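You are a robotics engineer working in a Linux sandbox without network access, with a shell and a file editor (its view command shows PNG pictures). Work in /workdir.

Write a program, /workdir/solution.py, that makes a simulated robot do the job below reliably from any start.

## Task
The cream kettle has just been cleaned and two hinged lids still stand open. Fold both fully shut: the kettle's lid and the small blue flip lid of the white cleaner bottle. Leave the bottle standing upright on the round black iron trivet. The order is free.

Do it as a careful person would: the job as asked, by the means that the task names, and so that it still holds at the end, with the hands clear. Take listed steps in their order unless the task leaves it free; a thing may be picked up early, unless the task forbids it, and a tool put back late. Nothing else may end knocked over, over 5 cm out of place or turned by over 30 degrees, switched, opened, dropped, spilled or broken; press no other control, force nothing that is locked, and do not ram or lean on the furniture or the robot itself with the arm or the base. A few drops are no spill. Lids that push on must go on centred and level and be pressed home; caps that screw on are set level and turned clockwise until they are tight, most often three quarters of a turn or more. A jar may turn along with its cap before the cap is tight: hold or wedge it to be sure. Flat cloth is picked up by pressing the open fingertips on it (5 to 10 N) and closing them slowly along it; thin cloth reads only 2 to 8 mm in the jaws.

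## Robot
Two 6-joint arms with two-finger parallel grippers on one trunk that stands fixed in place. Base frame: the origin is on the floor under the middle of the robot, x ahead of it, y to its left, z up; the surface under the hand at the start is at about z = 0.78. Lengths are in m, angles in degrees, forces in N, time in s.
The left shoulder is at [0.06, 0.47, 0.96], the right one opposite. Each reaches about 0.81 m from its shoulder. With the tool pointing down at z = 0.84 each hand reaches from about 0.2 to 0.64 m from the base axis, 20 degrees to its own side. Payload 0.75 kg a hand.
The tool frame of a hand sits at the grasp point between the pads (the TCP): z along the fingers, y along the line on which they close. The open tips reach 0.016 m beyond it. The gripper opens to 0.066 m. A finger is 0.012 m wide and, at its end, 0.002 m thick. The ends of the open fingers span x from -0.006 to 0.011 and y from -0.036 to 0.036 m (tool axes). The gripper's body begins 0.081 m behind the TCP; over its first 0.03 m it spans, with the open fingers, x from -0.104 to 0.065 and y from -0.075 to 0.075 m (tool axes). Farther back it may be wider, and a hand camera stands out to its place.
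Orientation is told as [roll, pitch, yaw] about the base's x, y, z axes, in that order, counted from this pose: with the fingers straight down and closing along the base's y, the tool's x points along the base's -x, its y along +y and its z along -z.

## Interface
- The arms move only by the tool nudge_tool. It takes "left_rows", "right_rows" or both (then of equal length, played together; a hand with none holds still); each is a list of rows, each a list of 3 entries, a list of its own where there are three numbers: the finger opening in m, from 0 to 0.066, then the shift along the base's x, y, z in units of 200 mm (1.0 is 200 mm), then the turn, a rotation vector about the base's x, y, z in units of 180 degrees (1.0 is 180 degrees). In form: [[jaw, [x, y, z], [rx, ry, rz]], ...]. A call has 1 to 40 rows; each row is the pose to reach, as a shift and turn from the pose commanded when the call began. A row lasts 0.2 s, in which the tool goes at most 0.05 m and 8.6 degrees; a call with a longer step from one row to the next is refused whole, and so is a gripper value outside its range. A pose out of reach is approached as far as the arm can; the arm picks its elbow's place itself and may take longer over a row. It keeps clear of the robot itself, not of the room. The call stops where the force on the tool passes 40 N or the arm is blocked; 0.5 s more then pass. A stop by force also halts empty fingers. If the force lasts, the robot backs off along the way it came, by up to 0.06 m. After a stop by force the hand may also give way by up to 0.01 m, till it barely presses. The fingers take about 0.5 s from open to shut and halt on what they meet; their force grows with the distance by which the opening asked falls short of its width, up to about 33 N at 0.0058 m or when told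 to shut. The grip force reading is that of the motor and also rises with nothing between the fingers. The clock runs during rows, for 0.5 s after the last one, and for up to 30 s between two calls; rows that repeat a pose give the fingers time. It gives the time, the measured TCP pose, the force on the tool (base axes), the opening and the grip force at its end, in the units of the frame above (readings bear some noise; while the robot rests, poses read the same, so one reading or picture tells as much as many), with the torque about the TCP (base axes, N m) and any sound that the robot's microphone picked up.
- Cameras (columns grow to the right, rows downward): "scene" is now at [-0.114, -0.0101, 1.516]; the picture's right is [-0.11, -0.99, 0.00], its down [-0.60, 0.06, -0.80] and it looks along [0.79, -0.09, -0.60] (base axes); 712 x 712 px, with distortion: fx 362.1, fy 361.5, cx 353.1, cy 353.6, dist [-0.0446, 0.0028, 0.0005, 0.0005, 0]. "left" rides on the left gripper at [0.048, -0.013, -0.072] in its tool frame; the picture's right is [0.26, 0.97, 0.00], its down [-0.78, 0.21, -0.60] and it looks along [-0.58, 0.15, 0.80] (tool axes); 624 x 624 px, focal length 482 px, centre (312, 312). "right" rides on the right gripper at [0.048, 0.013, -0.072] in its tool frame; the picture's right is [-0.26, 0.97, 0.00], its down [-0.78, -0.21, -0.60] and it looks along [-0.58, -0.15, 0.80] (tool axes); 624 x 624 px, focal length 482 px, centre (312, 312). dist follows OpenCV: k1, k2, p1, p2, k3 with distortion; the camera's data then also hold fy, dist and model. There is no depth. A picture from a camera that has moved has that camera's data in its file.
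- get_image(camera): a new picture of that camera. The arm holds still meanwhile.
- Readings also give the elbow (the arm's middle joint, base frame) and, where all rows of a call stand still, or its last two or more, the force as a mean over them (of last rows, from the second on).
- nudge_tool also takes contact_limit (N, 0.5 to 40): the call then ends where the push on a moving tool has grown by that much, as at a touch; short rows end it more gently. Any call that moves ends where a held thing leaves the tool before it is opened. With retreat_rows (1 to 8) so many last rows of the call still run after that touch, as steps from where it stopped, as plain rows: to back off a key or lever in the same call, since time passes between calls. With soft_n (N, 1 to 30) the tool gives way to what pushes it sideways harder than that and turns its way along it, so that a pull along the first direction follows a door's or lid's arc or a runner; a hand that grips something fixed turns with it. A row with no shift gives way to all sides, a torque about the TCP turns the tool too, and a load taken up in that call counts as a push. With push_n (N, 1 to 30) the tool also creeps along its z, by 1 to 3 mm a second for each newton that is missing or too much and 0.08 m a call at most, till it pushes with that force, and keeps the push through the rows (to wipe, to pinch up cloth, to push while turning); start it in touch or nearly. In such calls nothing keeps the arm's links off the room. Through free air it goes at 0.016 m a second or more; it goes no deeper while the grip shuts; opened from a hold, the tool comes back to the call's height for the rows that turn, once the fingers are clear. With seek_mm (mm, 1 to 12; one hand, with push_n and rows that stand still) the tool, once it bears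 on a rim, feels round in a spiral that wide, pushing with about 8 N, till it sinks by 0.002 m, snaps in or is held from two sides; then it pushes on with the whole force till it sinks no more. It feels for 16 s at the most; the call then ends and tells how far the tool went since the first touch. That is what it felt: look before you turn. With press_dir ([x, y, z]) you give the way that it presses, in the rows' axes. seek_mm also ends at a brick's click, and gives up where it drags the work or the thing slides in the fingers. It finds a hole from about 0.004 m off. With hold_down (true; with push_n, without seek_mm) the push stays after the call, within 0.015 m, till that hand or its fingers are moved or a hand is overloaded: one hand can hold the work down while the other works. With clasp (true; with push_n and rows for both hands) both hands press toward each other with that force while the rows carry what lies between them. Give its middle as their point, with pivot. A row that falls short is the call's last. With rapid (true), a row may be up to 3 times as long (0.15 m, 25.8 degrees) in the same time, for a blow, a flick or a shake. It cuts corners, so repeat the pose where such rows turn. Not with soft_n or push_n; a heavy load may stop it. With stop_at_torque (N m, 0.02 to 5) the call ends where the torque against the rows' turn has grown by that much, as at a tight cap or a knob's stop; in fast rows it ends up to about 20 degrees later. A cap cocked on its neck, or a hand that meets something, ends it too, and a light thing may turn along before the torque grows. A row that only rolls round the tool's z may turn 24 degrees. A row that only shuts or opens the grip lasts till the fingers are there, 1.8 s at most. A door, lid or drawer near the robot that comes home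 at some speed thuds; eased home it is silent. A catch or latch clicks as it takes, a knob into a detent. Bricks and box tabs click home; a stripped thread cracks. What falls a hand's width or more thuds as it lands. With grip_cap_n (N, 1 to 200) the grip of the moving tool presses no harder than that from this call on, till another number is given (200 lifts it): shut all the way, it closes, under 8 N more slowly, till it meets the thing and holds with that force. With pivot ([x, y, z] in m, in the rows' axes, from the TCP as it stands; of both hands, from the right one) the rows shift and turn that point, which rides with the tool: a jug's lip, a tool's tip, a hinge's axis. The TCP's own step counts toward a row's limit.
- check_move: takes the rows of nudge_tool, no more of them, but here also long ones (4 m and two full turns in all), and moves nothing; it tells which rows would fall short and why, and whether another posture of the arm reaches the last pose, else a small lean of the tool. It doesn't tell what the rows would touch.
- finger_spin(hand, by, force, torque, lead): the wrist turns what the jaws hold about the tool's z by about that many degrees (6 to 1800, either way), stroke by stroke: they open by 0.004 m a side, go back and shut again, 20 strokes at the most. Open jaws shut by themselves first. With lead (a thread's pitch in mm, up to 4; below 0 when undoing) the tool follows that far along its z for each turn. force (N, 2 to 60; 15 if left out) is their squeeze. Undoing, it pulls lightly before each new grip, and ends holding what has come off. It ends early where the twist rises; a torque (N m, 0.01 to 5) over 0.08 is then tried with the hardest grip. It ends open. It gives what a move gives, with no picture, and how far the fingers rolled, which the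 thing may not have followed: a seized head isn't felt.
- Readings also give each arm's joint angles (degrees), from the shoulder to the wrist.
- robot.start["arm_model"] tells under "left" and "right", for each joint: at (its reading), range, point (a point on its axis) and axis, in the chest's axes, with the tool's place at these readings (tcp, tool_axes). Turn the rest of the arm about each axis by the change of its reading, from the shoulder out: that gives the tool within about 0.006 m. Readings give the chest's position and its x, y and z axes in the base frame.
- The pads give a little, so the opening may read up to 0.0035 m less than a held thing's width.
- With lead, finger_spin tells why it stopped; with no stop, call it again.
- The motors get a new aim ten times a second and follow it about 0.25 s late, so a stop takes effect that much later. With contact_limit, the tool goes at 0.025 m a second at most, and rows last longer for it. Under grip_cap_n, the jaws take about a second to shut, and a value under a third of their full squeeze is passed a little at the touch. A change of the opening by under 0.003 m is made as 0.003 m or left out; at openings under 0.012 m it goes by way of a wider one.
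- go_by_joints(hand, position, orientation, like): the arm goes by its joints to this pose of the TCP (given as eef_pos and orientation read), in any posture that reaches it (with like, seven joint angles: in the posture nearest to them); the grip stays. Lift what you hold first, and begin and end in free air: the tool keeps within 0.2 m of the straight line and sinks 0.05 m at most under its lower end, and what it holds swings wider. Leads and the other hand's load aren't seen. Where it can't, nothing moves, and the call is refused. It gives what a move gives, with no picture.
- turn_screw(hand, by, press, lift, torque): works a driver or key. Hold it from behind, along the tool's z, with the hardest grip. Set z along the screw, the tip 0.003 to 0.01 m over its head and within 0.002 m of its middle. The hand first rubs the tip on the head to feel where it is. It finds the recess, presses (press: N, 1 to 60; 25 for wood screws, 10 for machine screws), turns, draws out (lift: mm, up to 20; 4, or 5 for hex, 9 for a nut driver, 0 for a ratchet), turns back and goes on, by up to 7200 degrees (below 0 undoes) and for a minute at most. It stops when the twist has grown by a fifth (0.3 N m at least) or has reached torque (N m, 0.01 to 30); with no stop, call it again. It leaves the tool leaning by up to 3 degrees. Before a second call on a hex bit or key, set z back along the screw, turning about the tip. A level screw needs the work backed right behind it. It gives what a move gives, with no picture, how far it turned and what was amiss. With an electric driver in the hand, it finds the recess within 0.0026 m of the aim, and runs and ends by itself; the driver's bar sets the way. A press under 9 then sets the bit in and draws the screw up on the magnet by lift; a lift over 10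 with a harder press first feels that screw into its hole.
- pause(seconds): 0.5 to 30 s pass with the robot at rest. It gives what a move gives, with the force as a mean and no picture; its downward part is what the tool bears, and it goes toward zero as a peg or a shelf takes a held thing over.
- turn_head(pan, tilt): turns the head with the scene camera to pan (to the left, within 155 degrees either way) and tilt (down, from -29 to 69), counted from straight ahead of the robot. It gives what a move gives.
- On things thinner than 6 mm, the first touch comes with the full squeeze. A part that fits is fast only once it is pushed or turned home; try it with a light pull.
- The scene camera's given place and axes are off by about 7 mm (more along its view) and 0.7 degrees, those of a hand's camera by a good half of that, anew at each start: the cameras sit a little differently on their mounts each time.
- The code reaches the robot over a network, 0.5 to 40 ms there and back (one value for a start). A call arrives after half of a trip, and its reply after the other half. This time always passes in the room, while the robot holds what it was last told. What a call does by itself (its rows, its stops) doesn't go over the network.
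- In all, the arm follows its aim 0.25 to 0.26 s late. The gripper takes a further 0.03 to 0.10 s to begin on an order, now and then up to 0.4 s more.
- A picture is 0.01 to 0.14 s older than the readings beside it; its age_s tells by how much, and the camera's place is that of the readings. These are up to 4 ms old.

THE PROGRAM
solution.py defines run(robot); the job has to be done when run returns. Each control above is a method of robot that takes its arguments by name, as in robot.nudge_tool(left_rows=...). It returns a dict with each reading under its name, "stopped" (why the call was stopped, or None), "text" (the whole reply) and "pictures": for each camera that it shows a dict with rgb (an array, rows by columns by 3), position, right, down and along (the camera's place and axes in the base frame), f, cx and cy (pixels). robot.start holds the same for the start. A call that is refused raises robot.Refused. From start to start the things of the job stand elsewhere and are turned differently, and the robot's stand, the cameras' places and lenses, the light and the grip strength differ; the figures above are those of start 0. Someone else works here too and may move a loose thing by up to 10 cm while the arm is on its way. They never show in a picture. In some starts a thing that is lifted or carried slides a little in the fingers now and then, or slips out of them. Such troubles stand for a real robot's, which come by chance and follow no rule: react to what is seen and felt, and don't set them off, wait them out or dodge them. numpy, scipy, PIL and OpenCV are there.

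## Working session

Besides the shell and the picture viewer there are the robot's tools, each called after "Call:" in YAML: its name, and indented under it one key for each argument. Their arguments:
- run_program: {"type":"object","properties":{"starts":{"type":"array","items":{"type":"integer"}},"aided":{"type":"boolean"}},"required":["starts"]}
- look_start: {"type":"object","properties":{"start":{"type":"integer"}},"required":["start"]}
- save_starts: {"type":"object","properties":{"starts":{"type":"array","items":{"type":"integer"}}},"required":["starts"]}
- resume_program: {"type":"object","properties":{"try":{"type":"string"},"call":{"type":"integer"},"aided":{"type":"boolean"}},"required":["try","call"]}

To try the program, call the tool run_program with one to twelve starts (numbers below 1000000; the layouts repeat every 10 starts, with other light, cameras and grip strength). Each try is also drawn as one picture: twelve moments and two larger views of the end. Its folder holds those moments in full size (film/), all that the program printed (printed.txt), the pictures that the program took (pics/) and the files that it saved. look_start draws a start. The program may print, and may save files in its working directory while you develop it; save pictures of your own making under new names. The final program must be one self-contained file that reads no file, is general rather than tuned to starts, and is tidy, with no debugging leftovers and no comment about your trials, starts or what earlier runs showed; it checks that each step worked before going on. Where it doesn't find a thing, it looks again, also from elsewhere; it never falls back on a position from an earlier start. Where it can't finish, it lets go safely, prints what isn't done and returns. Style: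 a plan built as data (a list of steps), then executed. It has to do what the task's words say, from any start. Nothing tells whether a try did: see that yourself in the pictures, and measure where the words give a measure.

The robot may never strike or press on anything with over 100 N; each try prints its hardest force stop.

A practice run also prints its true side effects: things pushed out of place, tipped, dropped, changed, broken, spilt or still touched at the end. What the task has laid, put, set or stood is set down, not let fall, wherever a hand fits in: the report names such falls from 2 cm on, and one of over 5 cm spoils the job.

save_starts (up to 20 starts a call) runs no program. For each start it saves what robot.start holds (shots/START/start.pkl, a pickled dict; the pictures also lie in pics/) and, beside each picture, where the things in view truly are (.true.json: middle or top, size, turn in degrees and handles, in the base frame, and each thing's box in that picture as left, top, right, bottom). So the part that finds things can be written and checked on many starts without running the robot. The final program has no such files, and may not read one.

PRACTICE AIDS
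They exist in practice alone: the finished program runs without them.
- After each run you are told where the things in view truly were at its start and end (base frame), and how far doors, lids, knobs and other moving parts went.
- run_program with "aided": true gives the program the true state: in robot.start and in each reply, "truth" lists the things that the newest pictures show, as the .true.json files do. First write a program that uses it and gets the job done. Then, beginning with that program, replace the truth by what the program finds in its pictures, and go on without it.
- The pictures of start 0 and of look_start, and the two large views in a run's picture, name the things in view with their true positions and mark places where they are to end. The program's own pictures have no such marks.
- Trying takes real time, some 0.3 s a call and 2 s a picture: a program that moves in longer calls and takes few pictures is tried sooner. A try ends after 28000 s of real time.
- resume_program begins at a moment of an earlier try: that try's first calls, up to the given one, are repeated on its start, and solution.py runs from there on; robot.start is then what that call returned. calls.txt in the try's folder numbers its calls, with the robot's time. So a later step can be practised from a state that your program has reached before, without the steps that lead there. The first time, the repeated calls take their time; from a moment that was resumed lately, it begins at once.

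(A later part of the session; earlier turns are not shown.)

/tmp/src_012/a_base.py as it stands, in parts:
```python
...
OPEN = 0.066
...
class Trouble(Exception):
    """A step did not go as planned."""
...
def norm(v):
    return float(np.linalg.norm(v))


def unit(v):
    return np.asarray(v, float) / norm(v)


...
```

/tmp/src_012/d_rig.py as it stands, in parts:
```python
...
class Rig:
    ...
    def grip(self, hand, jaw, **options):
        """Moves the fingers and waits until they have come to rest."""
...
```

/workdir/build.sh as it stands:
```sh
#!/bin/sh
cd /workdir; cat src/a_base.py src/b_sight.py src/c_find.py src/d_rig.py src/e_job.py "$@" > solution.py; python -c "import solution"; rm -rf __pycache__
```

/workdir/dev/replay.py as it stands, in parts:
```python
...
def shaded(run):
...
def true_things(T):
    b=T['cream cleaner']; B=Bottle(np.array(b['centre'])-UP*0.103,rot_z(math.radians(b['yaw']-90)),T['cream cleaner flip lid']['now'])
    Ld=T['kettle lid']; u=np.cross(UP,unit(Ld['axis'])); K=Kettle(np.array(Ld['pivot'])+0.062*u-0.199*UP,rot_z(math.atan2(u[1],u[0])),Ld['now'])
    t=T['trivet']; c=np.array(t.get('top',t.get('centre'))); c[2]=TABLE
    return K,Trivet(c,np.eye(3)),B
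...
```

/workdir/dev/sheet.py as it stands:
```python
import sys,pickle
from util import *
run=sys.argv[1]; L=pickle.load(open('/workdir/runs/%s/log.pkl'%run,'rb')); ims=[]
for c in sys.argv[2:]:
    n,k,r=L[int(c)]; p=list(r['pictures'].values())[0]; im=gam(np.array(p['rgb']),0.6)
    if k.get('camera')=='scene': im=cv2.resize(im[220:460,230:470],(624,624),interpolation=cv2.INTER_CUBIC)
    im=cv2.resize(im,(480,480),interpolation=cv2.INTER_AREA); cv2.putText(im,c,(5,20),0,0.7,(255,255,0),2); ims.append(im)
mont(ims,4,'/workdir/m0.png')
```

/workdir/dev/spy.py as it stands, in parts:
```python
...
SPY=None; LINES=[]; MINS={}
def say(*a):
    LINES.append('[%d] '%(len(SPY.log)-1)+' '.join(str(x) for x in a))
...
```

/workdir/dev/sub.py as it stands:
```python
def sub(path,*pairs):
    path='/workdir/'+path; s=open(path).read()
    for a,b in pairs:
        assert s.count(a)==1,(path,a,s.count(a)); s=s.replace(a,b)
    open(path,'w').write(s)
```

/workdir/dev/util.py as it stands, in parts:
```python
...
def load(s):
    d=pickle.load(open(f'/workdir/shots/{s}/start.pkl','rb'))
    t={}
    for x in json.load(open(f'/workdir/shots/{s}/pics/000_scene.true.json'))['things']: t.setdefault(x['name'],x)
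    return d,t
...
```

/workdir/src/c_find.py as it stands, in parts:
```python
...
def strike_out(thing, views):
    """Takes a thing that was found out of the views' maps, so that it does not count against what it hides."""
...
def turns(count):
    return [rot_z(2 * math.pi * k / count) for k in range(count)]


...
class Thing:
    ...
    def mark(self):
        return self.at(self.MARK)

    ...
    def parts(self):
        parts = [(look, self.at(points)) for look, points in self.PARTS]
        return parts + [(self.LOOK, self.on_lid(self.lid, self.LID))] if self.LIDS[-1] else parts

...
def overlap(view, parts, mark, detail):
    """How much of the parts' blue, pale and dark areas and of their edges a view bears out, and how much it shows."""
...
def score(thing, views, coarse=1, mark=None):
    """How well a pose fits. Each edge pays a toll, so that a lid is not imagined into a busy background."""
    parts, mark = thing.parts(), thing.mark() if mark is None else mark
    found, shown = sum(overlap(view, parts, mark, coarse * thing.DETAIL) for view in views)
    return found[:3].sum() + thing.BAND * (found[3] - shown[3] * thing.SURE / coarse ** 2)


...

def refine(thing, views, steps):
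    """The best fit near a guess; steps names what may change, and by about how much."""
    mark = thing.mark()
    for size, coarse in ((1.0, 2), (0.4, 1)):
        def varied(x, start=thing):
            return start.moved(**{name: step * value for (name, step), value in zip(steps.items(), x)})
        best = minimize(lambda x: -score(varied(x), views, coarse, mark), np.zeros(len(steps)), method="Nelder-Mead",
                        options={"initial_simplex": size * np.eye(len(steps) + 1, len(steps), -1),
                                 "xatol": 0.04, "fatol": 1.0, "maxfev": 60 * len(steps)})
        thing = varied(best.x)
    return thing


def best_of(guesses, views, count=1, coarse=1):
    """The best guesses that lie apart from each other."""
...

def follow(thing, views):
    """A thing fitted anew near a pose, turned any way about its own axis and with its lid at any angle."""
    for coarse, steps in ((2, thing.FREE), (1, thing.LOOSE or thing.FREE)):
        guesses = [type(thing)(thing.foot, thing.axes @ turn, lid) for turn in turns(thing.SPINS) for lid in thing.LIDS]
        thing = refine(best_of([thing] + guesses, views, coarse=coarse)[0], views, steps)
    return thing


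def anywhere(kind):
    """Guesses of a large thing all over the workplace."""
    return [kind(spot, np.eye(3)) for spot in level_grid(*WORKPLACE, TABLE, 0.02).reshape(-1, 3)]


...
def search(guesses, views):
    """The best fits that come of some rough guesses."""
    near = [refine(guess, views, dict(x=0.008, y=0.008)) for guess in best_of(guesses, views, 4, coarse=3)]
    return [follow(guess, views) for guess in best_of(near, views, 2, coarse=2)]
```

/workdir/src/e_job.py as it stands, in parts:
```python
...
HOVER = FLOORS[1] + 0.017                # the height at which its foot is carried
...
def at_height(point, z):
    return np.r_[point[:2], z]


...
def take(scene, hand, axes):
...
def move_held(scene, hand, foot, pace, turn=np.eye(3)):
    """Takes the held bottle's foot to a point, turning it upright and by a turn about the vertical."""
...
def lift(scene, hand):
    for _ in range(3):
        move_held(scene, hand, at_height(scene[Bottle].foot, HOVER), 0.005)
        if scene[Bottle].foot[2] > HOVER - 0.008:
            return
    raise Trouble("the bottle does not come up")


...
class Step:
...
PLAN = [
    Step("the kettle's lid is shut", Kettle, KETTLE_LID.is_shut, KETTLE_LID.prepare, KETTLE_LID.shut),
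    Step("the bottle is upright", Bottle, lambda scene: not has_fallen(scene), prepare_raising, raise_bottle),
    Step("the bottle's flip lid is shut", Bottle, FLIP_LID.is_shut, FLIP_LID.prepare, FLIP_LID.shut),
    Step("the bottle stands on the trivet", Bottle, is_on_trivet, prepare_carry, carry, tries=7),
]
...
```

View /workdir/m0.png

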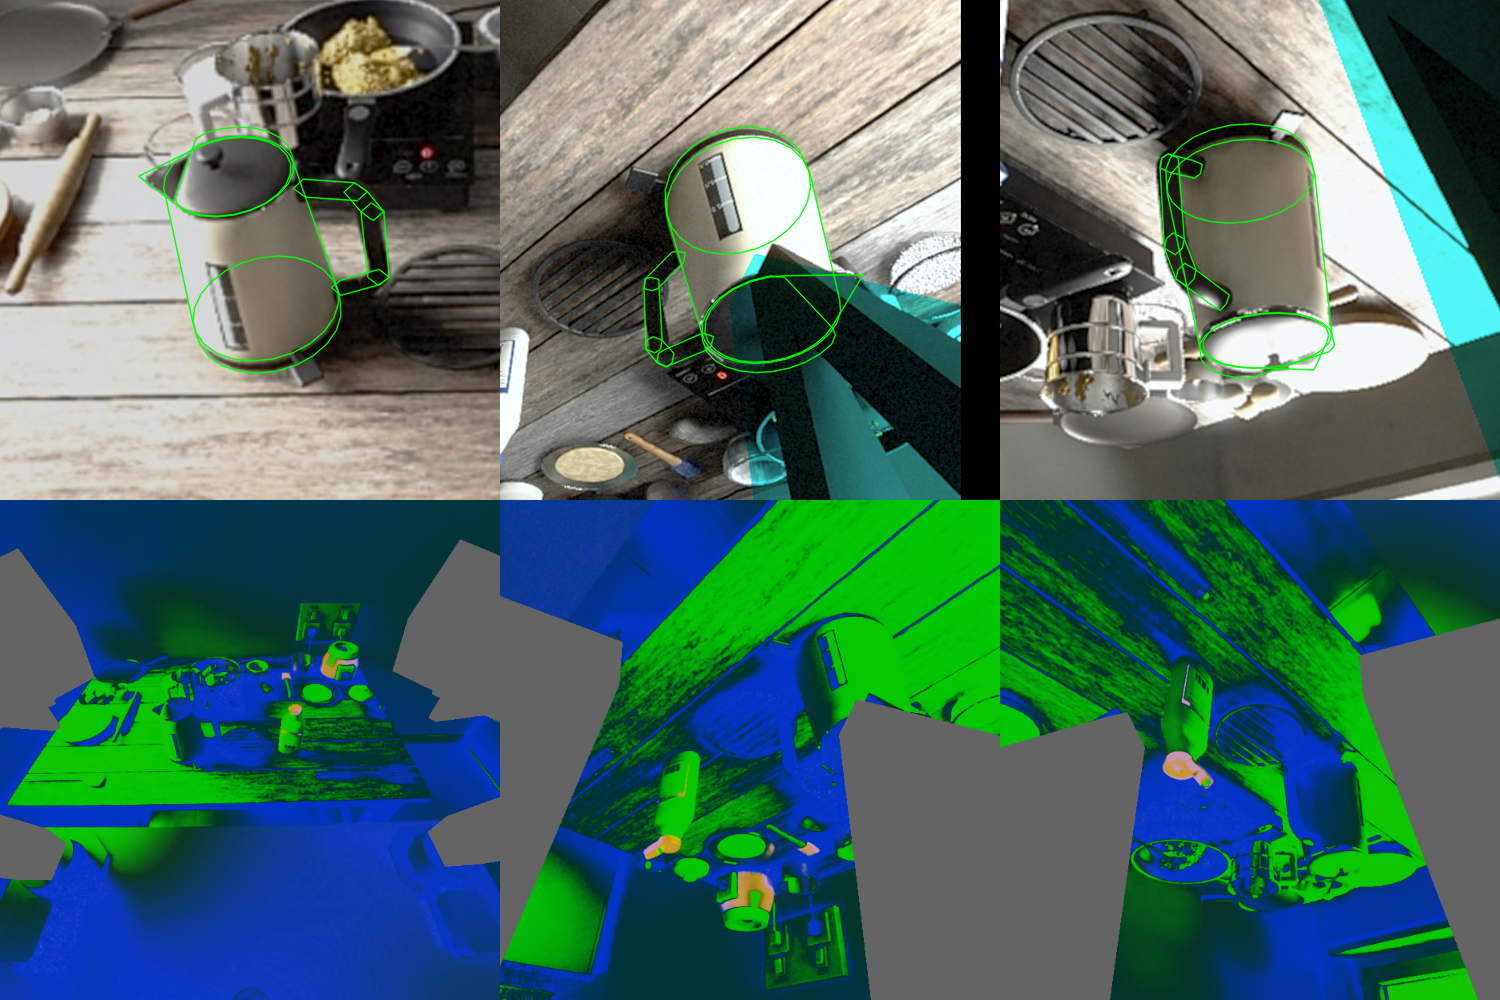

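```bash
cd /workdir; python - <<'E'
exec(open('dev/sub.py').read())
sub('src/c_find.py',
('''def follow(thing, views):
    """A thing fitted anew near a pose, turned any way about its own axis and with its lid at any angle."""
    for coarse, steps in ((2, thing.FREE), (1, thing.LOOSE or thing.FREE)):
        guesses = [type(thing)(thing.foot, thing.axes @ turn, lid) for turn in turns(thing.SPINS) for lid in thing.LIDS]
        thing = refine(best_of([thing] + guesses, views, coarse=coarse)[0], views, steps)
    return thing
''','''def spun(thing, views, coarse):
    """A thing with the turn about its own axis and the angle of its lid that fit best."""
    guesses = [type(thing)(thing.foot, thing.axes @ turn, lid) for turn in turns(thing.SPINS) for lid in thing.LIDS]
    return best_of([thing] + guesses, views, coarse=coarse)[0]
'''),
('''    near = [refine(guess, views, dict(x=0.008, y=0.008)) for guess in best_of(guesses, views, 4, coarse=3)]
    return [follow(guess, views) for guess in best_of(near, views, 2, coarse=2)]
''','''    near = [spun(refine(guess, views, dict(x=0.008, y=0.008), (3,)), views, 2)
            for guess in best_of(guesses, views, 10, coarse=3)]
    fits = [refine(guess, views, guess.FREE) for guess in best_of(near, views, 2, coarse=2)]
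    return [refine(spun(fit, views, 1), views, fit.LOOSE or fit.FREE) for fit in fits]
'''),
('''def refine(thing, views, steps):''','''def refine(thing, views, steps, passes=(2, 1)):'''),
('''    for size, coarse in ((1.0, 2), (0.4, 1)):
''','''    for coarse in passes:
'''),
('''size * np.eye(len(steps) + 1''','''coarse / 2 * np.eye(len(steps) + 1'''),
)
E
cd dev; (python t23.py 012_start28 012_start29 012_start33 012_start32 011_start22 011_start23 011_start24 > /tmp/a.txt &  python t23.py 012_start30 012_start36 011_start21 012_start27 012_start34 011_start25 011_start26 > /tmp/b.txt; wait); cat /tmp/a.txt /tmp/b.txt | grep -v errors | cut -c10- | awk 'NR<=8 || /BAD|NONE/'; wc -l /tmp/a.txt /tmp/b.txt; ls; cat t18.py | head -40
```

```text
28 4 | k 5mm y-2 l82 t0 0.48 | b 6mm y-0 l122 t0 0.49 | t 5mm y+0 l0 t0 0.35 9.4s
28 32 | k 5mm y-2 l0 t0 0.46 | b 5mm y-0 l122 t0 0.49 | t 5mm y+0 l0 t0 0.34 9.7s
28 49 | k 5mm y-2 l0 t0 0.45 | b 5mm y+3 l0 t0 0.50 | t 11mm y+0 l0 t0 0.35 9.4s
28 67 | k 5mm y-2 l0 t0 0.47 | b 6mm y+4 l0 t0 0.49 | t 6mm y+0 l0 t0 0.33 9.8s
29 4 | k 2mm y-0 l82 t0 0.58 | b 5mm y+2 l120 t0 0.52 | t 2mm y+0 l0 t0 0.37 10.1s
29 33 | k 2mm y-0 l0 t0 0.54 | b 5mm y+0 l120 t0 0.51 | t 1mm y+0 l0 t0 0.37 11.2s
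29 51 | k 3mm y-0 l0 t0 0.55 | b 5mm y+1 l0 t0 0.51 | t 1mm y+0 l0 t0 0.38 11.0s
29 82 | k 3mm y-1 l0 t0 0.53 | b 4mm y+4 l0 t0 0.50 | t 1mm y+0 l0 t0 0.29 10.8s
  28 /tmp/a.txt
  28 /tmp/b.txt
  56 total
ba.py
ba2.pkl
c_find_v1.py
dbg.py
e1.py
e2.py
e3.py
e4.py
e5.py
e6.py
lib0.py
reg.py
replay.py
sheet.py
spy.py
sub.py
t1.py
t10.py
t11.py
t12.py
t13.py
t14.py
t15.py
t16.py
t17.py
t18.py
t19.py
t2.py
t20.py
t21.py
t22.py
t23.py
t24.py
t3.py
t4.py
t5.py
t6.py
t7.py
t8.py
t9.py
util.py
exec(open('replay.py').read())
import time
FS=[lambda v:best_of(search(Kettle,v),v),lambda v:best_of(search(Trivet,v),v),lambda v:best_of(search(Bottle,v,[(TABLE+.2,turns(6)[:3])]),v)]
for run in sys.argv[1:]:
    L,V,arms=shaded(run); S=V[:10]; tr=true_things(S[-1].truth); out=[]
    ts=[];ref=[]
    for f in FS: t0=time.time();ref.append(f(S)[0]); ts.append('%.1fs'%(time.time()-t0))
    print(run,'ALL',' | '.join(diff(r,t)+' '+fills(r,S) for r,t in zip(ref,tr)),*ts)
    for sub in ([9],[9,1,5],[9,2],[9,7]):
        W=[V[i] for i in sub]; o=[]
        for f,t in zip(FS,ref):
            r=f(W)
            if not r or norm(r[0].foot-t.foot)>0.003 or abs(r[0].lid-t.lid)>8 or not sure(r[0],W): o.append(diff(r[0],t)+' '+fills(r[0],W) if r else 'none')
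        if o: print('   ',sub,' | '.join(o))
```

```bash
cd /workdir/dev; cat > t25.py <<'E'
# carry views: trivet fresh search
import sys,time,copy
exec(open('replay.py').read())
exec(open('/workdir/src/d_rig.py').read()); exec(open('/workdir/src/e_job.py').read())
def ratio(t,V):
    a=sum(overlap(v,t.parts(),t.mark(),t.DETAIL)[:,3] for v in V); return a[0]/max(a[1],1e-9)
for run in sys.argv[1:]:
    L,V,arms=shaded(run)
    for z,a,b in zip(V,V[1:],V[2:]):
        if z.camera=='scene' and a.camera=='scene' and b.call==z.call+2 :
            K,T,B=true_things(b.truth); W=[a,b]
            for t in (refine(K,W,K.FREE),refine(B,W,B.LOOSE)): strike_out(t,W)
            t0=time.time(); F=search(anywhere(Trivet),W)
            print(run,a.call,*['%.0fmm %.2f %.4f |'%(1e3*norm(f.foot-T.foot),ratio(f,W),score(f,W)) for f in F],'%.1fs'%(time.time()-t0),flush=True)
E
(python t25.py 012_start29 012_start33 012_start32 011_start22 011_start23 011_start24 > /tmp/a.txt &  python t25.py 012_start30 012_start36 011_start21 012_start27 012_start34 011_start25 011_start26 > /tmp/b.txt; wait); cat /tmp/a.txt /tmp/b.txt
```

```text
012_start29 72 1mm 0.39 0.0577 | 79mm 0.16 0.0152 | 0.8s
012_start33 71 2mm 0.37 0.0544 | 69mm 0.18 0.0190 | 0.8s
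012_start32 71 0mm 0.36 0.0585 | 40mm 0.13 0.0095 | 0.8s
012_start30 70 2mm 0.40 0.0573 | 90mm 0.29 0.0155 | 0.9s
012_start36 74 5mm 0.37 0.0502 | 87mm 0.17 0.0190 | 0.8s
012_start27 74 6mm 0.33 0.0442 | 101mm 0.17 0.0181 | 0.8s
012_start34 70 0mm 0.43 0.0595 | 84mm 0.20 0.0233 | 0.8s
```

```bash
cd /workdir; cat build.sh; cat > dev/stage_drop.py <<'E'


# ---- staging: let go of the bottle over the trivet's rim, once ----
_carry=carry; STAGED=[]
def staged_carry(scene,hand,first,last):
    if STAGED: return _carry(scene,hand,first,last)
    STAGED.append(1); rig=scene.rig
    take(scene,hand,first); lift(scene,hand)
    rng=np.random.default_rng(int(abs(SPY.start['left_force'][1]*1000+SPY.start['right_force'][0]*77+SPY.start['left_eef_pos'][0]*1e4)))
    mid=scene[Trivet].foot; d=rng.uniform(0.085,0.105); u=unit((scene[Bottle].foot-mid)*[1,1,0])
    move_held(scene,hand,at_height(mid+u*d,HOVER),0.012)
    say('STAGED DROP at %.3f'%d)
    rig.grip(hand,OPEN)
    raise Trouble('staged drop')
PLAN[3]=Step(PLAN[3].goal,Bottle,is_on_trivet,prepare_carry,staged_carry,7)
_run2=run
def run(robot):
    STAGED.clear(); _run2(robot)
E
cat dev/spy.py dev/stage_drop.py > /tmp/tail.py; ./build.sh /tmp/tail.py; python -c "import solution"
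```

```text
#!/bin/sh
cd /workdir; cat src/a_base.py src/b_sight.py src/c_find.py src/d_rig.py src/e_job.py "$@" > solution.py; python -c "import solution"; rm -rf __pycache__
```

Call:
run_program:
  starts: [40,41,42,43]
  aided: true

```text
start 40: the program ran to its end; ended at 325 s after 131 calls; force stops 1, the hardest at 40 N; side effects: cream cleaner tipped; picture: runs/013_start40/film.png
truly, at the start (base frame, m): kettle lid middle [0.471, 0.177, 1.036], turned to 82.0 degrees (shut 0.0, open 82.0); cream cleaner flip lid middle [0.5, -0.196, 1.002], turned to 120.0 degrees (shut 0.0, open 150.0); cream cleaner middle [0.482, -0.224, 0.883], turned -33.0 degrees; trivet top [0.47, 0.02, 0.798], turned -90.0 degrees; wooden spatula middle [0.33, 0.65, 0.786], turned -90.0 degrees
truly, at the end (base frame, m): kettle lid middle [0.471, 0.227, 0.979], turned to -0.0 degrees (shut 0.0, open 82.0); cream cleaner flip lid middle [0.502, -0.086, 0.803], turned to 0.0 degrees (shut 0.0, open 150.0); cream cleaner middle [0.605, -0.056, 0.803], turned -73.0 degrees; trivet top [0.469, 0.021, 0.798], turned -90.0 degrees
truly, parts that move: kettle lid turns from 0 (shut) to 82 (open) degrees: 82 at the start, -0 to 82 on the way, -0 at the end; cream cleaner flip lid turns from 0 (shut) to 150 (open) degrees: 120 at the start, -0 to 120 on the way, 0 at the end; kettle switch turns from 0 (shut) to 14 (open) degrees: 0 at the start, 0 to 0 on the way, 0 at the end; hob minus key slides from 0 (shut) to 2 (open) mm: -0 at the start, -0 to -0 on the way, -0 at the end; hob plus key slides from 0 (shut) to 2 (open) mm: -0 at the start, -0 to 0.5 on the way, -0 at the end; hob power key slides from 0 (shut) to 2 (open) mm: -0 at the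 start, -0 to 1.5 on the way, 1.5 at the end
Setback in seeing that the bottle stands on the trivet: staged drop.
Setback in seeing that the bottle is upright: the bottle is not where it was.
Setback in seeing that the bottle is upright: the bottle slipped out of the fingers.
Not seen to be done: the bottle is upright; the bottle stands on the trivet.

start 41: the program ran to its end; ended at 404 s after 164 calls; force stops 0; side effects: cream cleaner tipped; cream cleaner was dropped, not set down; picture: runs/013_start41/film.png
truly, at the start (base frame, m): kettle lid middle [0.471, 0.127, 1.036], turned to 82.0 degrees (shut 0.0, open 82.0); cream cleaner flip lid middle [0.286, -0.23, 1.002], turned to 120.0 degrees (shut 0.0, open 150.0); cream cleaner middle [0.319, -0.227, 0.883], turned 94.0 degrees; trivet top [0.47, -0.03, 0.798], turned -90.0 degrees; wooden spatula middle [0.33, 0.6, 0.786], turned -90.0 degrees; trivet middle [0.47, -0.03, 0.789], turned -90.0 degrees
truly, at the end (base frame, m): kettle lid middle [0.471, 0.177, 0.979], turned to -0.0 degrees (shut 0.0, open 82.0); cream cleaner flip lid middle [0.206, -0.262, 0.803], turned to 0.0 degrees (shut 0.0, open 150.0); cream cleaner middle [0.29, -0.195, 0.803], turned 129.0 degrees; trivet top [0.47, -0.03, 0.798], turned -90.0 degrees
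truly, parts that move: kettle lid turns from 0 (shut) to 82 (open) degrees: 82 at the start, -0 to 82 on the way, -0 at the end; cream cleaner flip lid turns from 0 (shut) to 150 (open) degrees: 120 at the start, -0 to 120 on the way, 0 at the end; kettle switch turns from 0 (shut) to 14 (open) degrees: 0 at the start, 0 to 0 on the way, 0 at the end; hob minus key slides from 0 (shut) to 2 (open) mm: -0 at the start, -0 to -0 on the way, -0 at the end; hob plus key slides from 0 (shut) to 2 (open) mm: -0 at the start, -0 to -0 on the way, -0 at the end; hob power key slides from 0 (shut) to 2 (open) mm: -0 at the start, -0 to -0 on the way, -0 at the end
Setback in seeing that the bottle stands on the trivet: staged drop.
Setback in seeing that the bottle is upright: the fingers missed the cap.
Setback in seeing that the bottle is upright: the fingers missed the cap.
Setback in seeing that the bottle is upright: the right hand was stopped: stopped in row 2 (right hand): the held thing left the tool; the commanded pose is now the measured one.
Setback in seeing that the bottle is upright: the right hand was stopped: stopped in row 2 (right hand): the held thing left the tool; the commanded pose is now the measured one.
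Setback in seeing that the bottle is upright: the right hand was stopped: stopped in row 2 (right hand): the held thing left the tool; the commanded pose is now the measured one.
Not seen to be done: the bottle is upright; the bottle stands on the trivet.

start 42: the program ran to its end; ended at 434 s after 186 calls; force stops 2, the hardest at 40 N; side effects: cream cleaner tipped; cream cleaner was dropped, not set down; picture: runs/013_start42/film.png
truly, at the start (base frame, m): kettle lid middle [0.471, 0.077, 1.036], turned to 82.0 degrees (shut 0.0, open 82.0); cream cleaner flip lid middle [0.466, -0.327, 1.002], turned to 120.0 degrees (shut 0.0, open 150.0); cream cleaner middle [0.482, -0.297, 0.883], turned 152.0 degrees; trivet top [0.456, -0.131, 0.798], turned 6.0 degrees; wooden spatula middle [0.33, 0.55, 0.786], turned -90.0 degrees; trivet middle [0.456, -0.131, 0.789], turned 6.0 degrees
truly, at the end (base frame, m): kettle lid middle [0.471, 0.126, 0.979], turned to -0.0 degrees (shut 0.0, open 82.0); cream cleaner flip lid middle [0.421, -0.248, 0.803], turned to 0.0 degrees (shut 0.0, open 150.0); cream cleaner middle [0.313, -0.244, 0.803], turned -92.0 degrees; trivet top [0.456, -0.131, 0.798], turned 6.0 degrees
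truly, parts that move: kettle lid turns from 0 (shut) to 82 (open) degrees: 82 at the start, -0 to 82 on the way, -0 at the end; cream cleaner flip lid turns from 0 (shut) to 150 (open) degrees: 120 at the start, -0 to 120 on the way, 0 at the end; kettle switch turns from 0 (shut) to 14 (open) degrees: 0 at the start, 0 to 0 on the way, 0 at the end; hob minus key slides from 0 (shut) to 2 (open) mm: -0 at the start, -0 to -0 on the way, -0 at the end; hob power key slides from 0 (shut) to 2 (open) mm: -0 at the start, -0 to -0 on the way, -0 at the end; hob plus key slides from 0 (shut) to 2 (open) mm: -0 at the start, -0 to -0 on the way, -0 at the end; mixer speed knob turns from 0 (shut) to 135 (open) degrees: 0 at the start, 0 to 0 on the way, 0 at the end
Setback in seeing that the bottle stands on the trivet: staged drop.
Setback in seeing that the bottle is upright: the bottle is not where it was.
Setback in seeing that the bottle is upright: the bottle is not where it was.
Setback in seeing that the bottle is upright: the right hand was stopped: stopped in row 12 (right hand): the force on the tool passed its limit at 40 N (the readings are from after the stop); the commanded pose is now the measured one.
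Not seen to be done: the bottle is upright; the bottle stands on the trivet.

start 43: the program ran to its end; ended at 549 s after 248 calls; force stops 4, the hardest at 40 N; side effects: cream cleaner tipped; cream cleaner was dropped, not set down; picture: runs/013_start43/film.png
truly, at the start (base frame, m): kettle lid middle [0.471, 0.177, 1.036], turned to 82.0 degrees (shut 0.0, open 82.0); cream cleaner flip lid middle [0.427, -0.172, 1.002], turned to 120.0 degrees (shut 0.0, open 150.0); cream cleaner middle [0.455, -0.191, 0.883], turned 55.0 degrees; trivet top [0.47, 0.02, 0.798], turned -90.0 degrees; kettle switch middle [0.373, 0.174, 0.802], turned to 0.0 degrees (shut 0.0, open 14.0); kettle middle [0.47, 0.198, 0.878], turned -90.0 degrees; trivet middle [0.47, 0.02, 0.789], turned -90.0 degrees
truly, at the end (base frame, m): kettle lid middle [0.471, 0.226, 0.979], turned to -0.0 degrees (shut 0.0, open 82.0); cream cleaner flip lid middle [0.554, -0.211, 0.803], turned to -0.0 degrees (shut 0.0, open 150.0); cream cleaner middle [0.528, -0.107, 0.815], turned 14.0 degrees; trivet top [0.47, 0.019, 0.798], turned -90.0 degrees
truly, parts that move: kettle lid turns from 0 (shut) to 82 (open) degrees: 82 at the start, -0 to 82 on the way, -0 at the end; cream cleaner flip lid turns from 0 (shut) to 150 (open) degrees: 120 at the start, -0 to 120 on the way, -0 at the end; kettle switch turns from 0 (shut) to 14 (open) degrees: 0 at the start, 0 to 0 on the way, 0 at the end; hob minus key slides from 0 (shut) to 2 (open) mm: -0 at the start, -0 to -0 on the way, -0 at the end; hob plus key slides from 0 (shut) to 2 (open) mm: -0 at the start, -0 to -0 on the way, -0 at the end; hob power key slides from 0 (shut) to 2 (open) mm: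 -0 at the start, -0 to -0 on the way, -0 at the end; mixer speed knob turns from 0 (shut) to 135 (open) degrees: 0 at the start, 0 to 0 on the way, 0 at the end
Setback in seeing that the bottle stands on the trivet: staged drop.
Setback in seeing that the bottle is upright: the right hand was stopped: stopped in row 3 (right hand): the force on the tool passed its limit at 40 N (the readings are from after the stop); the commanded pose is now the measured one.
Setback in seeing that the bottle is upright: the bottle is not where it was.
Setback in seeing that the bottle is upright: the right hand was stopped: stopped in row 3 (right hand): the force on the tool passed its limit at 40 N (the readings are from after the stop); the commanded pose is now the measured one.
Setback in seeing that the bottle is upright: the right hand was stopped: stopped in row 4 (right hand): the force on the tool passed its limit at 40 N (the readings are from after the stop); the commanded pose is now the measured one.
Setback in seeing that the bottle is upright: the right hand was stopped: stopped in row 2 (right hand): the force on the tool passed its limit at 40 N (the readings are from after the stop); the commanded pose is now the measured one.
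Not seen to be done: the bottle is upright; the bottle stands on the trivet.
```

```bash
cd /workdir; for s in 40 41; do echo == $s; awk '/STAGED/{f=1} f' runs/013_start$s/notes.txt | cut -c1-220 | grep -v "^\[[0-9]*\] {"; done
```

```text
== 40
[71] STAGED DROP at 0.095
[77] find 3 bottle [ 0.4908 -0.1481  0.8053] yaw -28 tilt 91.3 lid 0 | centre err [ 3.  1. -0.] true yaw -110.0 tilt 90 lid 0.0 edges 0.63 of 0.70 6.4s
[77] STEP the bottle is upright right [ 22.  14. 106.  -4.  60. 128.] lean 0  0.0s
[80] close 0.9mm bottle [ 0.4919 -0.1478  0.8053] yaw -28 tilt 91.3 lid 0 | centre err [ 4.  1. -0.] true yaw -110.0 tilt 90 lid 0.0 edges 0.53 of 0.33 jaw 0.0660
[83] close 2.0mm bottle [ 0.493  -0.1488  0.8053] yaw -29 tilt 91.3 lid 1 | centre err [ 3.  1. -0.] true yaw -110.0 tilt 90 lid 0.0 edges 0.52 of 0.27 jaw 0.0660
[93] confirm FAILED bottle [ 0.4944 -0.1432  0.8187] yaw 42 tilt 1.1 lid 1 | centre err [-17. -60. -32.] true yaw -108.0 tilt 40 lid 0.1 edges 0.19 of 0.17 10.0mm
[95] press 2.5 [1.0, 0.6, 1.0]
[96] press 5.2 [0.9, 0.7, 0.7]
[97] press 4.6 [1.4, 1.4, 0.6]
[98] press 4.9 [1.0, 1.1, -0.2]
[99] press 5.2 [0.8, 0.3, 1.1]
[100] press 4.4 [1.3, 1.2, 0.7]
[101] press 5.8 [1.7, 1.2, 0.0]
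[102] press 3.2 [1.5, 0.5, 1.9]
[103] press 2.2 [3.0, 1.9, 4.7]
[104] press 0.9 [1.4, 0.0, 6.7]
[105] press 3.3 [2.2, -0.3, 7.6]
[106] press 5.2 [1.5, -0.4, 7.0]
[113] find 3 bottle [ 0.6078 -0.0274  0.8048] yaw 128 tilt 90.7 lid 0 | centre err [ 2. -0.  1.] true yaw -136.0 tilt 90 lid 0.0 edges 0.64 of 0.61 5.4s
[113] STEP the bottle is upright right [38. 35. 72. -4. 74. -9.] lean 0  0.2s
[116] close 0.8mm bottle [ 0.6087 -0.0272  0.8048] yaw 128 tilt 90.7 lid 0 | centre err [ 3. -0.  1.] true yaw -136.0 tilt 90 lid 0.0 edges 0.53 of 0.32 jaw 0.0660
[119] close 3.4mm bottle [ 0.6122 -0.0271  0.8048] yaw 128 tilt 90.7 lid 0 | centre err [6. 0. 1.] true yaw -136.0 tilt 90 lid 0.0 edges 0.57 of 0.22 jaw 0.0660
[124] heard: click
[126] heard: click
[127] heard: click | stops so far: 1, the hardest at 40 N | stopped in row 4 (right hand): the force on the tool passed its limit at 40 N (the readings are from after the stop); the commanded pose is now th
[128] stops so far: 1, the hardest at 40 N
[131] find 3 bottle [ 0.7054 -0.0272  0.8045] yaw -78 tilt 90.6 lid 0 | centre err [1. 0. 0.] true yaw -163.0 tilt 90 lid 0.0 edges 0.57 of 0.57 2.7s
== 41
[70] STAGED DROP at 0.088
[76] find 3 bottle [ 0.3568 -0.1167  0.8061] yaw 72 tilt 92.2 lid 0 | centre err [-3.  3. -1.] true yaw 44.0 tilt 90 lid 0.0 edges 0.68 of 0.42 10.8s
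[76] STEP the bottle is upright right [ 54.  -7. 135.   1.  51.   5.] lean 0  0.5s
[79] close 0.9mm bottle [ 0.3579 -0.1166  0.8061] yaw 72 tilt 92.2 lid 0 | centre err [-2.  4. -1.] true yaw 44.0 tilt 90 lid 0.0 edges 0.65 of 0.31 jaw 0.0657
[82] close 1.4mm bottle [ 0.3594 -0.1173  0.8061] yaw 72 tilt 92.2 lid 0 | centre err [-1.  3. -1.] true yaw 44.0 tilt 90 lid 0.0 edges 0.73 of 0.24 jaw 0.0657
[93] find 3 bottle [ 0.3568 -0.1164  0.806 ] yaw 85 tilt 92.0 lid 0 | centre err [-3.  3. -1.] true yaw 44.0 tilt 90 lid 0.0 edges 0.68 of 0.42 3.2s
[93] STEP the bottle is upright right [ 54.  -7. 135.   1.  51.   5.] lean 0  0.4s
[96] close 0.7mm bottle [ 0.3577 -0.1166  0.806 ] yaw 84 tilt 92.0 lid 0 | centre err [-2.  4. -1.] true yaw 44.0 tilt 90 lid 0.0 edges 0.64 of 0.32 jaw 0.0657
[99] close 1.2mm bottle [ 0.3591 -0.1171  0.806 ] yaw 84 tilt 92.0 lid 0 | centre err [-1.  3. -1.] true yaw 44.0 tilt 90 lid 0.0 edges 0.71 of 0.24 jaw 0.0657
[110] find 3 bottle [ 0.3669 -0.1286  0.8061] yaw -81 tilt 92.2 lid 0 | centre err [-3.  4. -1.] true yaw 37.0 tilt 90 lid 0.0 edges 0.68 of 0.42 3.3s
[110] STEP the bottle is upright right [  55.   -7.  135.    1.   51. -166.] lean 0  0.1s
[113] close 2.4mm bottle [ 0.3684 -0.1277  0.8061] yaw -80 tilt 92.2 lid 1 | centre err [-1.  4. -1.] true yaw 37.0 tilt 90 lid 0.0 edges 0.58 of 0.24 jaw 0.0660
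[116] close 0.4mm bottle [ 0.3693 -0.1295  0.8061] yaw -81 tilt 92.2 lid 1 | centre err [-1.  3. -1.] true yaw 37.0 tilt 90 lid 0.0 edges 0.64 of 0.20 jaw 0.0660
[123] stopped in row 2 (right hand): the held thing left the tool; the commanded pose is now the measured one
[128] find 3 bottle [ 0.3667 -0.1287  0.806 ] yaw -75 tilt 92.0 lid 0 | centre err [-3.  4. -1.] true yaw 37.0 tilt 90 lid 0.0 edges 0.69 of 0.42 3.0s
[128] STEP the bottle is upright right [  55.   -7.  135.    1.   51. -167.] lean 0  0.1s
[131] close 2.7mm bottle [ 0.3684 -0.1282  0.806 ] yaw -75 tilt 92.0 lid 0 | centre err [-0.  4. -1.] true yaw 37.0 tilt 90 lid 0.0 edges 0.59 of 0.25 jaw 0.0659
[134] close 0.4mm bottle [ 0.3691 -0.1294  0.806 ] yaw -75 tilt 92.0 lid 0 | centre err [-0.  3. -1.] true yaw 37.0 tilt 90 lid 0.0 edges 0.63 of 0.20 jaw 0.0659
[141] stopped in row 2 (right hand): the held thing left the tool; the commanded pose is now the measured one
[146] find 3 bottle [ 0.3675 -0.1283  0.8057] yaw -71 tilt 92.0 lid 0 | centre err [-3.  4. -1.] true yaw 38.0 tilt 90 lid 0.0 edges 0.70 of 0.42 3.3s
[146] STEP the bottle is upright right [  55.   -7.  135.    1.   51. -167.] lean 0  0.1s
[149] close 2.3mm bottle [ 0.3688 -0.1274  0.8057] yaw -71 tilt 92.0 lid 0 | centre err [-1.  4. -1.] true yaw 38.0 tilt 90 lid 0.0 edges 0.60 of 0.24 jaw 0.0660
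[152] close 0.3mm bottle [ 0.3701 -0.1287  0.8057] yaw -71 tilt 92.0 lid 0 | centre err [ 0.  4. -1.] true yaw 38.0 tilt 90 lid 0.0 edges 0.63 of 0.20 jaw 0.0660
[159] stopped in row 2 (right hand): the held thing left the tool; the commanded pose is now the measured one
[164] find 3 bottle [ 0.368  -0.1266  0.8065] yaw -71 tilt 92.2 lid 0 | centre err [-2.  4. -0.] true yaw 39.0 tilt 90 lid 0.0 edges 0.67 of 0.42 3.7s
```

```bash
cd /workdir; for s in 42 43; do echo == $s; awk '/STAGED/{f=1} f' runs/013_start$s/notes.txt | cut -c1-200 | grep -v "^\[[0-9]*\] {"| head -36; done
```

```text
== 42
[72] STAGED DROP at 0.086
[78] find 3 bottle [ 0.4536 -0.2722  0.8028] yaw 32 tilt 89.4 lid 140 | centre err [ 1. -0.  1.] true yaw -253.0 tilt 90 lid 0.0 edges 0.66 of 0.65 8.3s
[78] STEP the bottle is upright right [ 2. 24. 90. -1. 67. 69.] lean 0  0.0s
[81] close 3.5mm bottle [ 0.4551 -0.2748  0.8028] yaw 33 tilt 89.4 lid 132 | centre err [ 3. -2.  1.] true yaw -253.0 tilt 90 lid 0.0 edges 0.49 of 0.37 jaw 0.0660
[84] close 0.9mm bottle [ 0.4551 -0.2748  0.8028] yaw 33 tilt 89.4 lid 132 | centre err [ 3. -2.  1.] true yaw -253.0 tilt 90 lid 0.0 edges 0.45 of 0.29 jaw 0.0660
[92] confirm FAILED bottle [ 0.5225 -0.293   0.8388] yaw 83 tilt 17.9 lid 132 | centre err [ 47. -47.  -5.] true yaw -252.0 tilt 39 lid -0.0 edges 0.27 of 0.15 18.1mm
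[94] press 5.6 [1.3, 0.8, -0.7]
[95] press 4.6 [0.9, 1.5, -0.6]
[96] press 4.3 [0.2, 0.0, 0.0]
[97] press 5.8 [1.3, 1.2, 0.4]
[98] press 4.3 [4.6, -0.2, 4.2]
[99] press 1.5 [3.1, -0.7, 6.2]
[100] press 2.0 [0.1, -1.7, 7.2]
[101] press 5.3 [1.8, -1.2, 6.7]
[102] press 6.5 [3.5, -2.2, 5.2]
[103] press 4.7 [3.9, -1.5, 5.6]
[104] press 5.5 [-0.1, -2.0, 5.2]
[105] press 5.0 [3.3, -1.2, 6.0]
[112] find 3 bottle [ 0.4038 -0.1852  0.825 ] yaw 52 tilt 97.1 lid 0 | centre err [2. 0. 0.] true yaw -254.0 tilt 96 lid -0.0 edges 0.64 of 0.70 6.9s
[112] STEP the bottle is upright right [ 14.  18. 100.  -1.  63.  81.] lean 0  0.0s
[115] close 1.0mm bottle [ 0.4049 -0.1855  0.825 ] yaw 52 tilt 97.1 lid 0 | centre err [ 2. -0.  0.] true yaw -254.0 tilt 96 lid -0.0 edges 0.64 of 0.35 jaw 0.0658
[118] close 2.1mm bottle [ 0.4048 -0.1834  0.825 ] yaw 52 tilt 97.1 lid 1 | centre err [2. 2. 0.] true yaw -254.0 tilt 96 lid -0.0 edges 0.62 of 0.27 jaw 0.0658
[126] close 9.2mm bottle [ 0.4908 -0.2242  0.8365] yaw -51 tilt 24.2 lid 1 | centre err [ 44. -33. -12.] true yaw -243.0 tilt 35 lid -0.0 edges 0.30 of 0.17 jaw 0.0356
[129] close 12.1mm bottle [ 0.4113 -0.2327  0.8172] yaw -66 tilt 16.6 lid 1 | centre err [ 30. -14. -19.] true yaw -243.0 tilt 31 lid -0.0 edges 0.44 of 0.22 jaw 0.0356
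[131] press 6.1 [11.9, 6.0, -3.0]
[132] press 3.8 [10.7, 5.7, -1.5]
[133] press 2.7 [8.9, 5.3, -1.8]
[134] press 6.1 [3.2, 1.9, -4.7]
[135] press 3.4 [7.4, 4.7, -2.1]
[136] press 3.4 [5.2, 3.5, -1.0]
[137] press 3.5 [4.3, 0.9, -0.5]
[138] press 4.8 [3.6, 1.7, -0.1]
[139] press 1.5 [15.8, 4.9, 10.3]
[140] press 0.7 [14.3, 2.5, 14.1]
[147] find 3 bottle [ 0.3339 -0.2371  0.8052] yaw 90 tilt 91.0 lid 0 | centre err [2. 1. 0.] true yaw -199.0 tilt 90 lid 0.0 edges 0.65 of 0.66 7.4s
[147] STEP the bottle is upright right [21. 32. 77. -1. 72. 34.] lean 0  0.0s
== 43
[70] STAGED DROP at 0.096
[76] find 3 bottle [ 0.5005 -0.119   0.8043] yaw -6 tilt 91.2 lid 0 | centre err [ 3. -3. -1.] true yaw -82.0 tilt 90 lid 0.0 edges 0.65 of 0.68 7.5s
[76] STEP the bottle is upright right [ 19.  32.  76.  -0.  71. 101.] lean 0  0.0s
[79] close 1.6mm bottle [ 0.5036 -0.1196  0.8043] yaw -7 tilt 91.2 lid 0 | centre err [ 4. -4. -1.] true yaw -82.0 tilt 90 lid 0.0 edges 0.58 of 0.36 jaw 0.0660
[82] close 2.9mm bottle [ 0.5024 -0.1172  0.8043] yaw -8 tilt 91.2 lid 3 | centre err [ 3. -1. -1.] true yaw -82.0 tilt 90 lid 0.0 edges 0.61 of 0.28 jaw 0.0660
[91] stops so far: 1, the hardest at 40 N | stopped in row 3 (right hand): the force on the tool passed its limit at 40 N (the readings are from after the stop); the commanded pose is now the measured
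[92] stops so far: 1, the hardest at 40 N
[93] stops so far: 1, the hardest at 40 N
[93] press 2.7 [18.2, 11.1, -1.7]
[94] stops so far: 1, the hardest at 40 N
[94] press 5.3 [19.0, 11.1, -0.9]
[95] stops so far: 1, the hardest at 40 N
[95] press 4.8 [17.8, 10.5, -2.2]
[96] stops so far: 1, the hardest at 40 N
[96] press 5.2 [15.8, 9.1, -3.1]
[97] stops so far: 1, the hardest at 40 N
[97] press 3.0 [15.7, 8.7, -2.8]
[98] stops so far: 1, the hardest at 40 N
[98] press 4.3 [19.8, 11.9, -0.6]
[99] stops so far: 1, the hardest at 40 N
[99] press 2.0 [22.5, 11.9, 1.4]
[100] stops so far: 1, the hardest at 40 N
[100] press 1.2 [19.8, 9.9, 2.9]
[101] stops so far: 1, the hardest at 40 N
[101] press 5.7 [20.2, 10.3, 2.4]
[102] stops so far: 1, the hardest at 40 N
[102] press 6.8 [17.5, 8.3, 0.9]
[103] stops so far: 1, the hardest at 40 N
[103] press 0.9 [17.2, 7.6, 2.5]
[104] stops so far: 1, the hardest at 40 N
[104] press 3.0 [16.7, 6.9, 3.6]
[105] stops so far: 1, the hardest at 40 N
[106] stops so far: 1, the hardest at 40 N
[107] stops so far: 1, the hardest at 40 N
[108] stops so far: 1, the hardest at 40 N
[111] find 3 bottle [0.4533 0.0316 0.8433] yaw -158 tilt 103.5 lid 1 | centre err [ 3.  2. -2.] true yaw -81.0 tilt 90 lid -0.0 edges 0.49 of 0.63 2.8s
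```

```bash
cd /workdir/dev; cat > calls.py <<'E'
import pickle,sys,numpy as np
L=pickle.load(open('/workdir/runs/%s/log.pkl'%sys.argv[1],'rb'))
for i in range(int(sys.argv[2]),min(len(L),int(sys.argv[3]))):
    n,k,r=L[i]
    if n!='nudge_tool': print(i,k.get('camera')); continue
    h='right' if 'right_rows' in k else 'left'
    b=[t for t in r.get('truth') or [] if t['name']=='cream cleaner']
    print(i,h[0],len(k[h+'_rows']),k.get('grip_cap_n',''),r[h+'_eef_pos'],r[h+'_orientation'],'jaw',r[h+'_opening'],r[h+'_finger_force'],'F',r[h+'_force'],(r.get('stopped') or '')[:30],r.get('heard') or '','|',*[(t['centre'],t.get('yaw'),t['tilt']) for t in b[:1]])
E
python calls.py 013_start43 80 94; python calls.py 013_start41 80 91;  python calls.py 013_start41 114 126; python calls.py 013_start40 84 94; python sheet.py 013_start41 74 76 78 81 82 115 116 126
```

```text
80 r 6  [0.5281, -0.3129, 0.8351] [0.4, -0.3, -81.6] jaw 0.066 0.0 F [2.6, 1.5, 5.7]   | ([0.513, -0.218, 0.803], 8.0, 90)
81 right
82 scene
83 r 6  [0.5269, -0.3103, 0.7981] [0.0, -0.4, -81.4] jaw 0.066 0.1 F [3.9, 1.2, 6.1]   | ([0.513, -0.218, 0.803], 8.0, 90)
84 r 4 8 [0.526, -0.3099, 0.7957] [0.0, -0.3, -81.6] jaw 0.0355 8.0 F [0.6, 0.0, 5.2]   | ([0.513, -0.218, 0.803], 8.0, 90)
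85 r 4 8 [0.526, -0.3099, 0.7957] [0.0, -0.3, -81.6] jaw 0.0355 7.5 F [-0.1, 0.2, 6.4]   | ([0.513, -0.218, 0.803], 8.0, 90)
86 r 4 200 [0.5261, -0.3098, 0.7958] [0.0, -0.3, -81.6] jaw 0.0352 32.4 F [-4.0, -1.4, 3.7]   | ([0.513, -0.218, 0.803], 8.0, 90)
87 r 40  [0.4989, -0.1409, 1.0007] [-1.3, 22.5, -82.0] jaw 0.0343 29.9 F [-25.2, -14.3, -14.2]   | ([0.488, -0.069, 0.947], 10.0, 42)
88 r 4  [0.4969, -0.1187, 1.0035] [-1.6, 23.0, -82.3] jaw 0.0338 27.4 F [-27.2, -16.4, -15.1]   | ([0.486, -0.047, 0.949], 10.0, 41)
89 r 3  [0.4991, -0.1147, 1.0022] [-0.9, 24.3, -82.2] jaw 0.0338 27.5 F [34.3, 20.7, -0.1]   | ([0.489, -0.043, 0.949], 10.0, 42)
90 r 4  [0.4973, -0.1153, 1.0027] [-1.4, 24.1, -82.4] jaw 0.0338 26.6 F [33.9, 20.0, -6.2]   | ([0.486, -0.043, 0.949], 10.0, 42)
91 r 3  [0.4974, -0.1168, 1.0015] [-1.5, 23.6, -82.3] jaw 0.0338 27.5 F [-11.5, -6.1, -6.6] stopped in row 3 (right hand):  | ([0.486, -0.045, 0.948], 10.0, 42)
92 r 10  [0.4972, -0.1185, 0.9687] [-2.2, 22.9, -82.8] jaw 0.0338 27.7 F [19.4, 12.1, -1.8]   | ([0.486, -0.048, 0.914], 10.0, 41)
93 r 2  [0.4974, -0.1184, 0.9648] [-2.1, 22.9, -82.8] jaw 0.0338 27.8 F [18.2, 11.1, -1.7]   | ([0.486, -0.048, 0.91], 10.0, 41)
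80 r 6  [0.2122, -0.2561, 0.8457] [1.1, -1.6, 47.5] jaw 0.0657 0.1 F [2.2, 0.2, 7.4]   | ([0.286, -0.192, 0.803], 134.0, 90)
81 right
82 scene
83 r 8  [0.2119, -0.2563, 0.845] [1.1, -1.5, 47.5] jaw 0.0657 0.1 F [1.2, 1.1, 6.6]   | ([0.286, -0.192, 0.803], 134.0, 90)
84 r 4  [0.2118, -0.2564, 0.8448] [1.1, -1.5, 47.5] jaw 0.0657 0.1 F [0.1, 0.9, 6.9]   | ([0.286, -0.192, 0.803], 134.0, 90)
85 r 4  [0.2117, -0.2565, 0.8447] [1.1, -1.5, 47.5] jaw 0.0657 0.1 F [0.6, -0.6, 6.7]   | ([0.286, -0.192, 0.803], 134.0, 90)
86 r 4  [0.2116, -0.2566, 0.8446] [1.1, -1.4, 47.5] jaw 0.0657 0.0 F [0.8, 0.3, 6.3]   | ([0.286, -0.192, 0.803], 134.0, 90)
87 r 4 8 [0.2106, -0.2566, 0.8439] [1.3, -1.3, 47.5] jaw 0.0 0.0 F [-3.2, -2.7, 2.0]   | ([0.286, -0.192, 0.803], 134.0, 90)
88 r 4 200 [0.2106, -0.2566, 0.8438] [1.3, -1.3, 47.5] jaw 0.0 0.0 F [-2.6, -3.5, 1.8]   | ([0.286, -0.192, 0.803], 134.0, 90)
89 r 9  [0.2087, -0.2561, 0.926] [1.4, -0.5, 47.6] jaw 0.0 0.0 F [2.6, -0.5, -10.4]   | ([0.286, -0.192, 0.803], 134.0, 90)
90 r 13  [0.1977, -0.3253, 1.2347] [-3.5, -13.2, 65.3] jaw 0.0657 0.1 F [0.0, 2.2, -8.9]   | ([0.286, -0.192, 0.803], 134.0, 90)
114 r 6  [0.2101, -0.2512, 0.8352] [-1.2, 1.5, -139.5] jaw 0.066 0.1 F [0.6, 3.2, 7.6]   | ([0.288, -0.195, 0.803], 127.0, 90)
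115 right
116 scene
117 r 6  [0.2099, -0.2519, 0.8348] [-1.2, 1.4, -139.5] jaw 0.066 0.1 F [0.2, 1.9, 6.2]   | ([0.288, -0.195, 0.803], 127.0, 90)
118 r 3  [0.2099, -0.252, 0.8347] [-1.2, 1.3, -139.5] jaw 0.066 0.1 F [-1.0, 1.9, 6.6]   | ([0.288, -0.195, 0.803], 127.0, 90)
119 r 3  [0.2098, -0.2522, 0.8346] [-1.2, 1.3, -139.5] jaw 0.066 0.1 F [-0.2, 1.2, 6.5]   | ([0.288, -0.195, 0.803], 127.0, 90)
120 r 3  [0.2097, -0.2523, 0.8345] [-1.2, 1.3, -139.6] jaw 0.066 0.0 F [-1.1, -0.2, 6.3]   | ([0.288, -0.195, 0.803], 127.0, 90)
121 r 4 8 [0.2097, -0.2527, 0.8335] [-1.2, 1.1, -139.4] jaw 0.0241 7.1 F [-0.6, 1.1, 8.1]   | ([0.288, -0.195, 0.803], 128.0, 91)
122 r 4 8 [0.2097, -0.2527, 0.8335] [-1.2, 1.2, -139.4] jaw 0.0241 7.4 F [-0.2, 0.3, 8.5]   | ([0.288, -0.195, 0.803], 128.0, 90)
123 r 4 200 [0.2097, -0.2532, 0.834] [-1.1, 1.1, -139.5] jaw 0.0 24.1 F [-0.9, -0.9, 3.2] stopped in row 2 (right hand):  | ([0.288, -0.196, 0.807], 127.0, 95)
124 r 9  [0.207, -0.2533, 0.9155] [-1.1, 0.5, -138.9] jaw 0.0 23.8 F [-0.6, 0.2, -11.2]   | ([0.288, -0.196, 0.803], 127.0, 90)
125 r 24  [0.1997, -0.3268, 1.237] [-3.6, -13.1, 65.2] jaw 0.0659 0.2 F [-0.9, 0.8, -9.7]   | ([0.288, -0.196, 0.803], 127.0, 90)
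84 r 6  [0.4195, -0.3348, 0.7966] [1.2, -3.0, -103.8] jaw 0.066 0.0 F [2.9, -0.6, 5.5]   | ([0.453, -0.246, 0.803], -20.0, 90)
85 r 4 8 [0.4195, -0.335, 0.7959] [1.1, -3.0, -104.0] jaw 0.0356 7.8 F [-3.1, -3.6, 5.5]   | ([0.452, -0.246, 0.803], -21.0, 90)
86 r 4 8 [0.4196, -0.335, 0.7959] [1.1, -3.0, -104.0] jaw 0.0356 8.0 F [-3.4, -2.6, 5.0]   | ([0.452, -0.246, 0.803], -21.0, 90)
87 r 4 200 [0.4196, -0.335, 0.7959] [1.2, -3.1, -104.0] jaw 0.0352 27.5 F [-4.7, -2.3, 4.9]   | ([0.452, -0.246, 0.803], -21.0, 90)
88 r 40  [0.4773, -0.1725, 0.9902] [2.4, 19.4, -104.3] jaw 0.0336 27.9 F [-18.4, -11.6, -12.0]   | ([0.5, -0.106, 0.937], -17.0, 39)
89 r 4  [0.4858, -0.1515, 0.9926] [2.6, 19.6, -104.3] jaw 0.0336 27.4 F [-18.8, -12.0, -13.1]   | ([0.508, -0.085, 0.94], -17.0, 39)
90 r 4  [0.4904, -0.1465, 0.998] [3.4, 21.4, -105.0] jaw 0.0336 28.3 F [10.7, 6.5, -9.8]   | ([0.515, -0.079, 0.948], -18.0, 41)
91 r 3  [0.486, -0.1483, 1.0042] [3.0, 21.3, -105.2] jaw 0.0336 27.4 F [23.1, 14.5, -4.8]   | ([0.51, -0.081, 0.954], -18.0, 41)
92 right
93 scene
```

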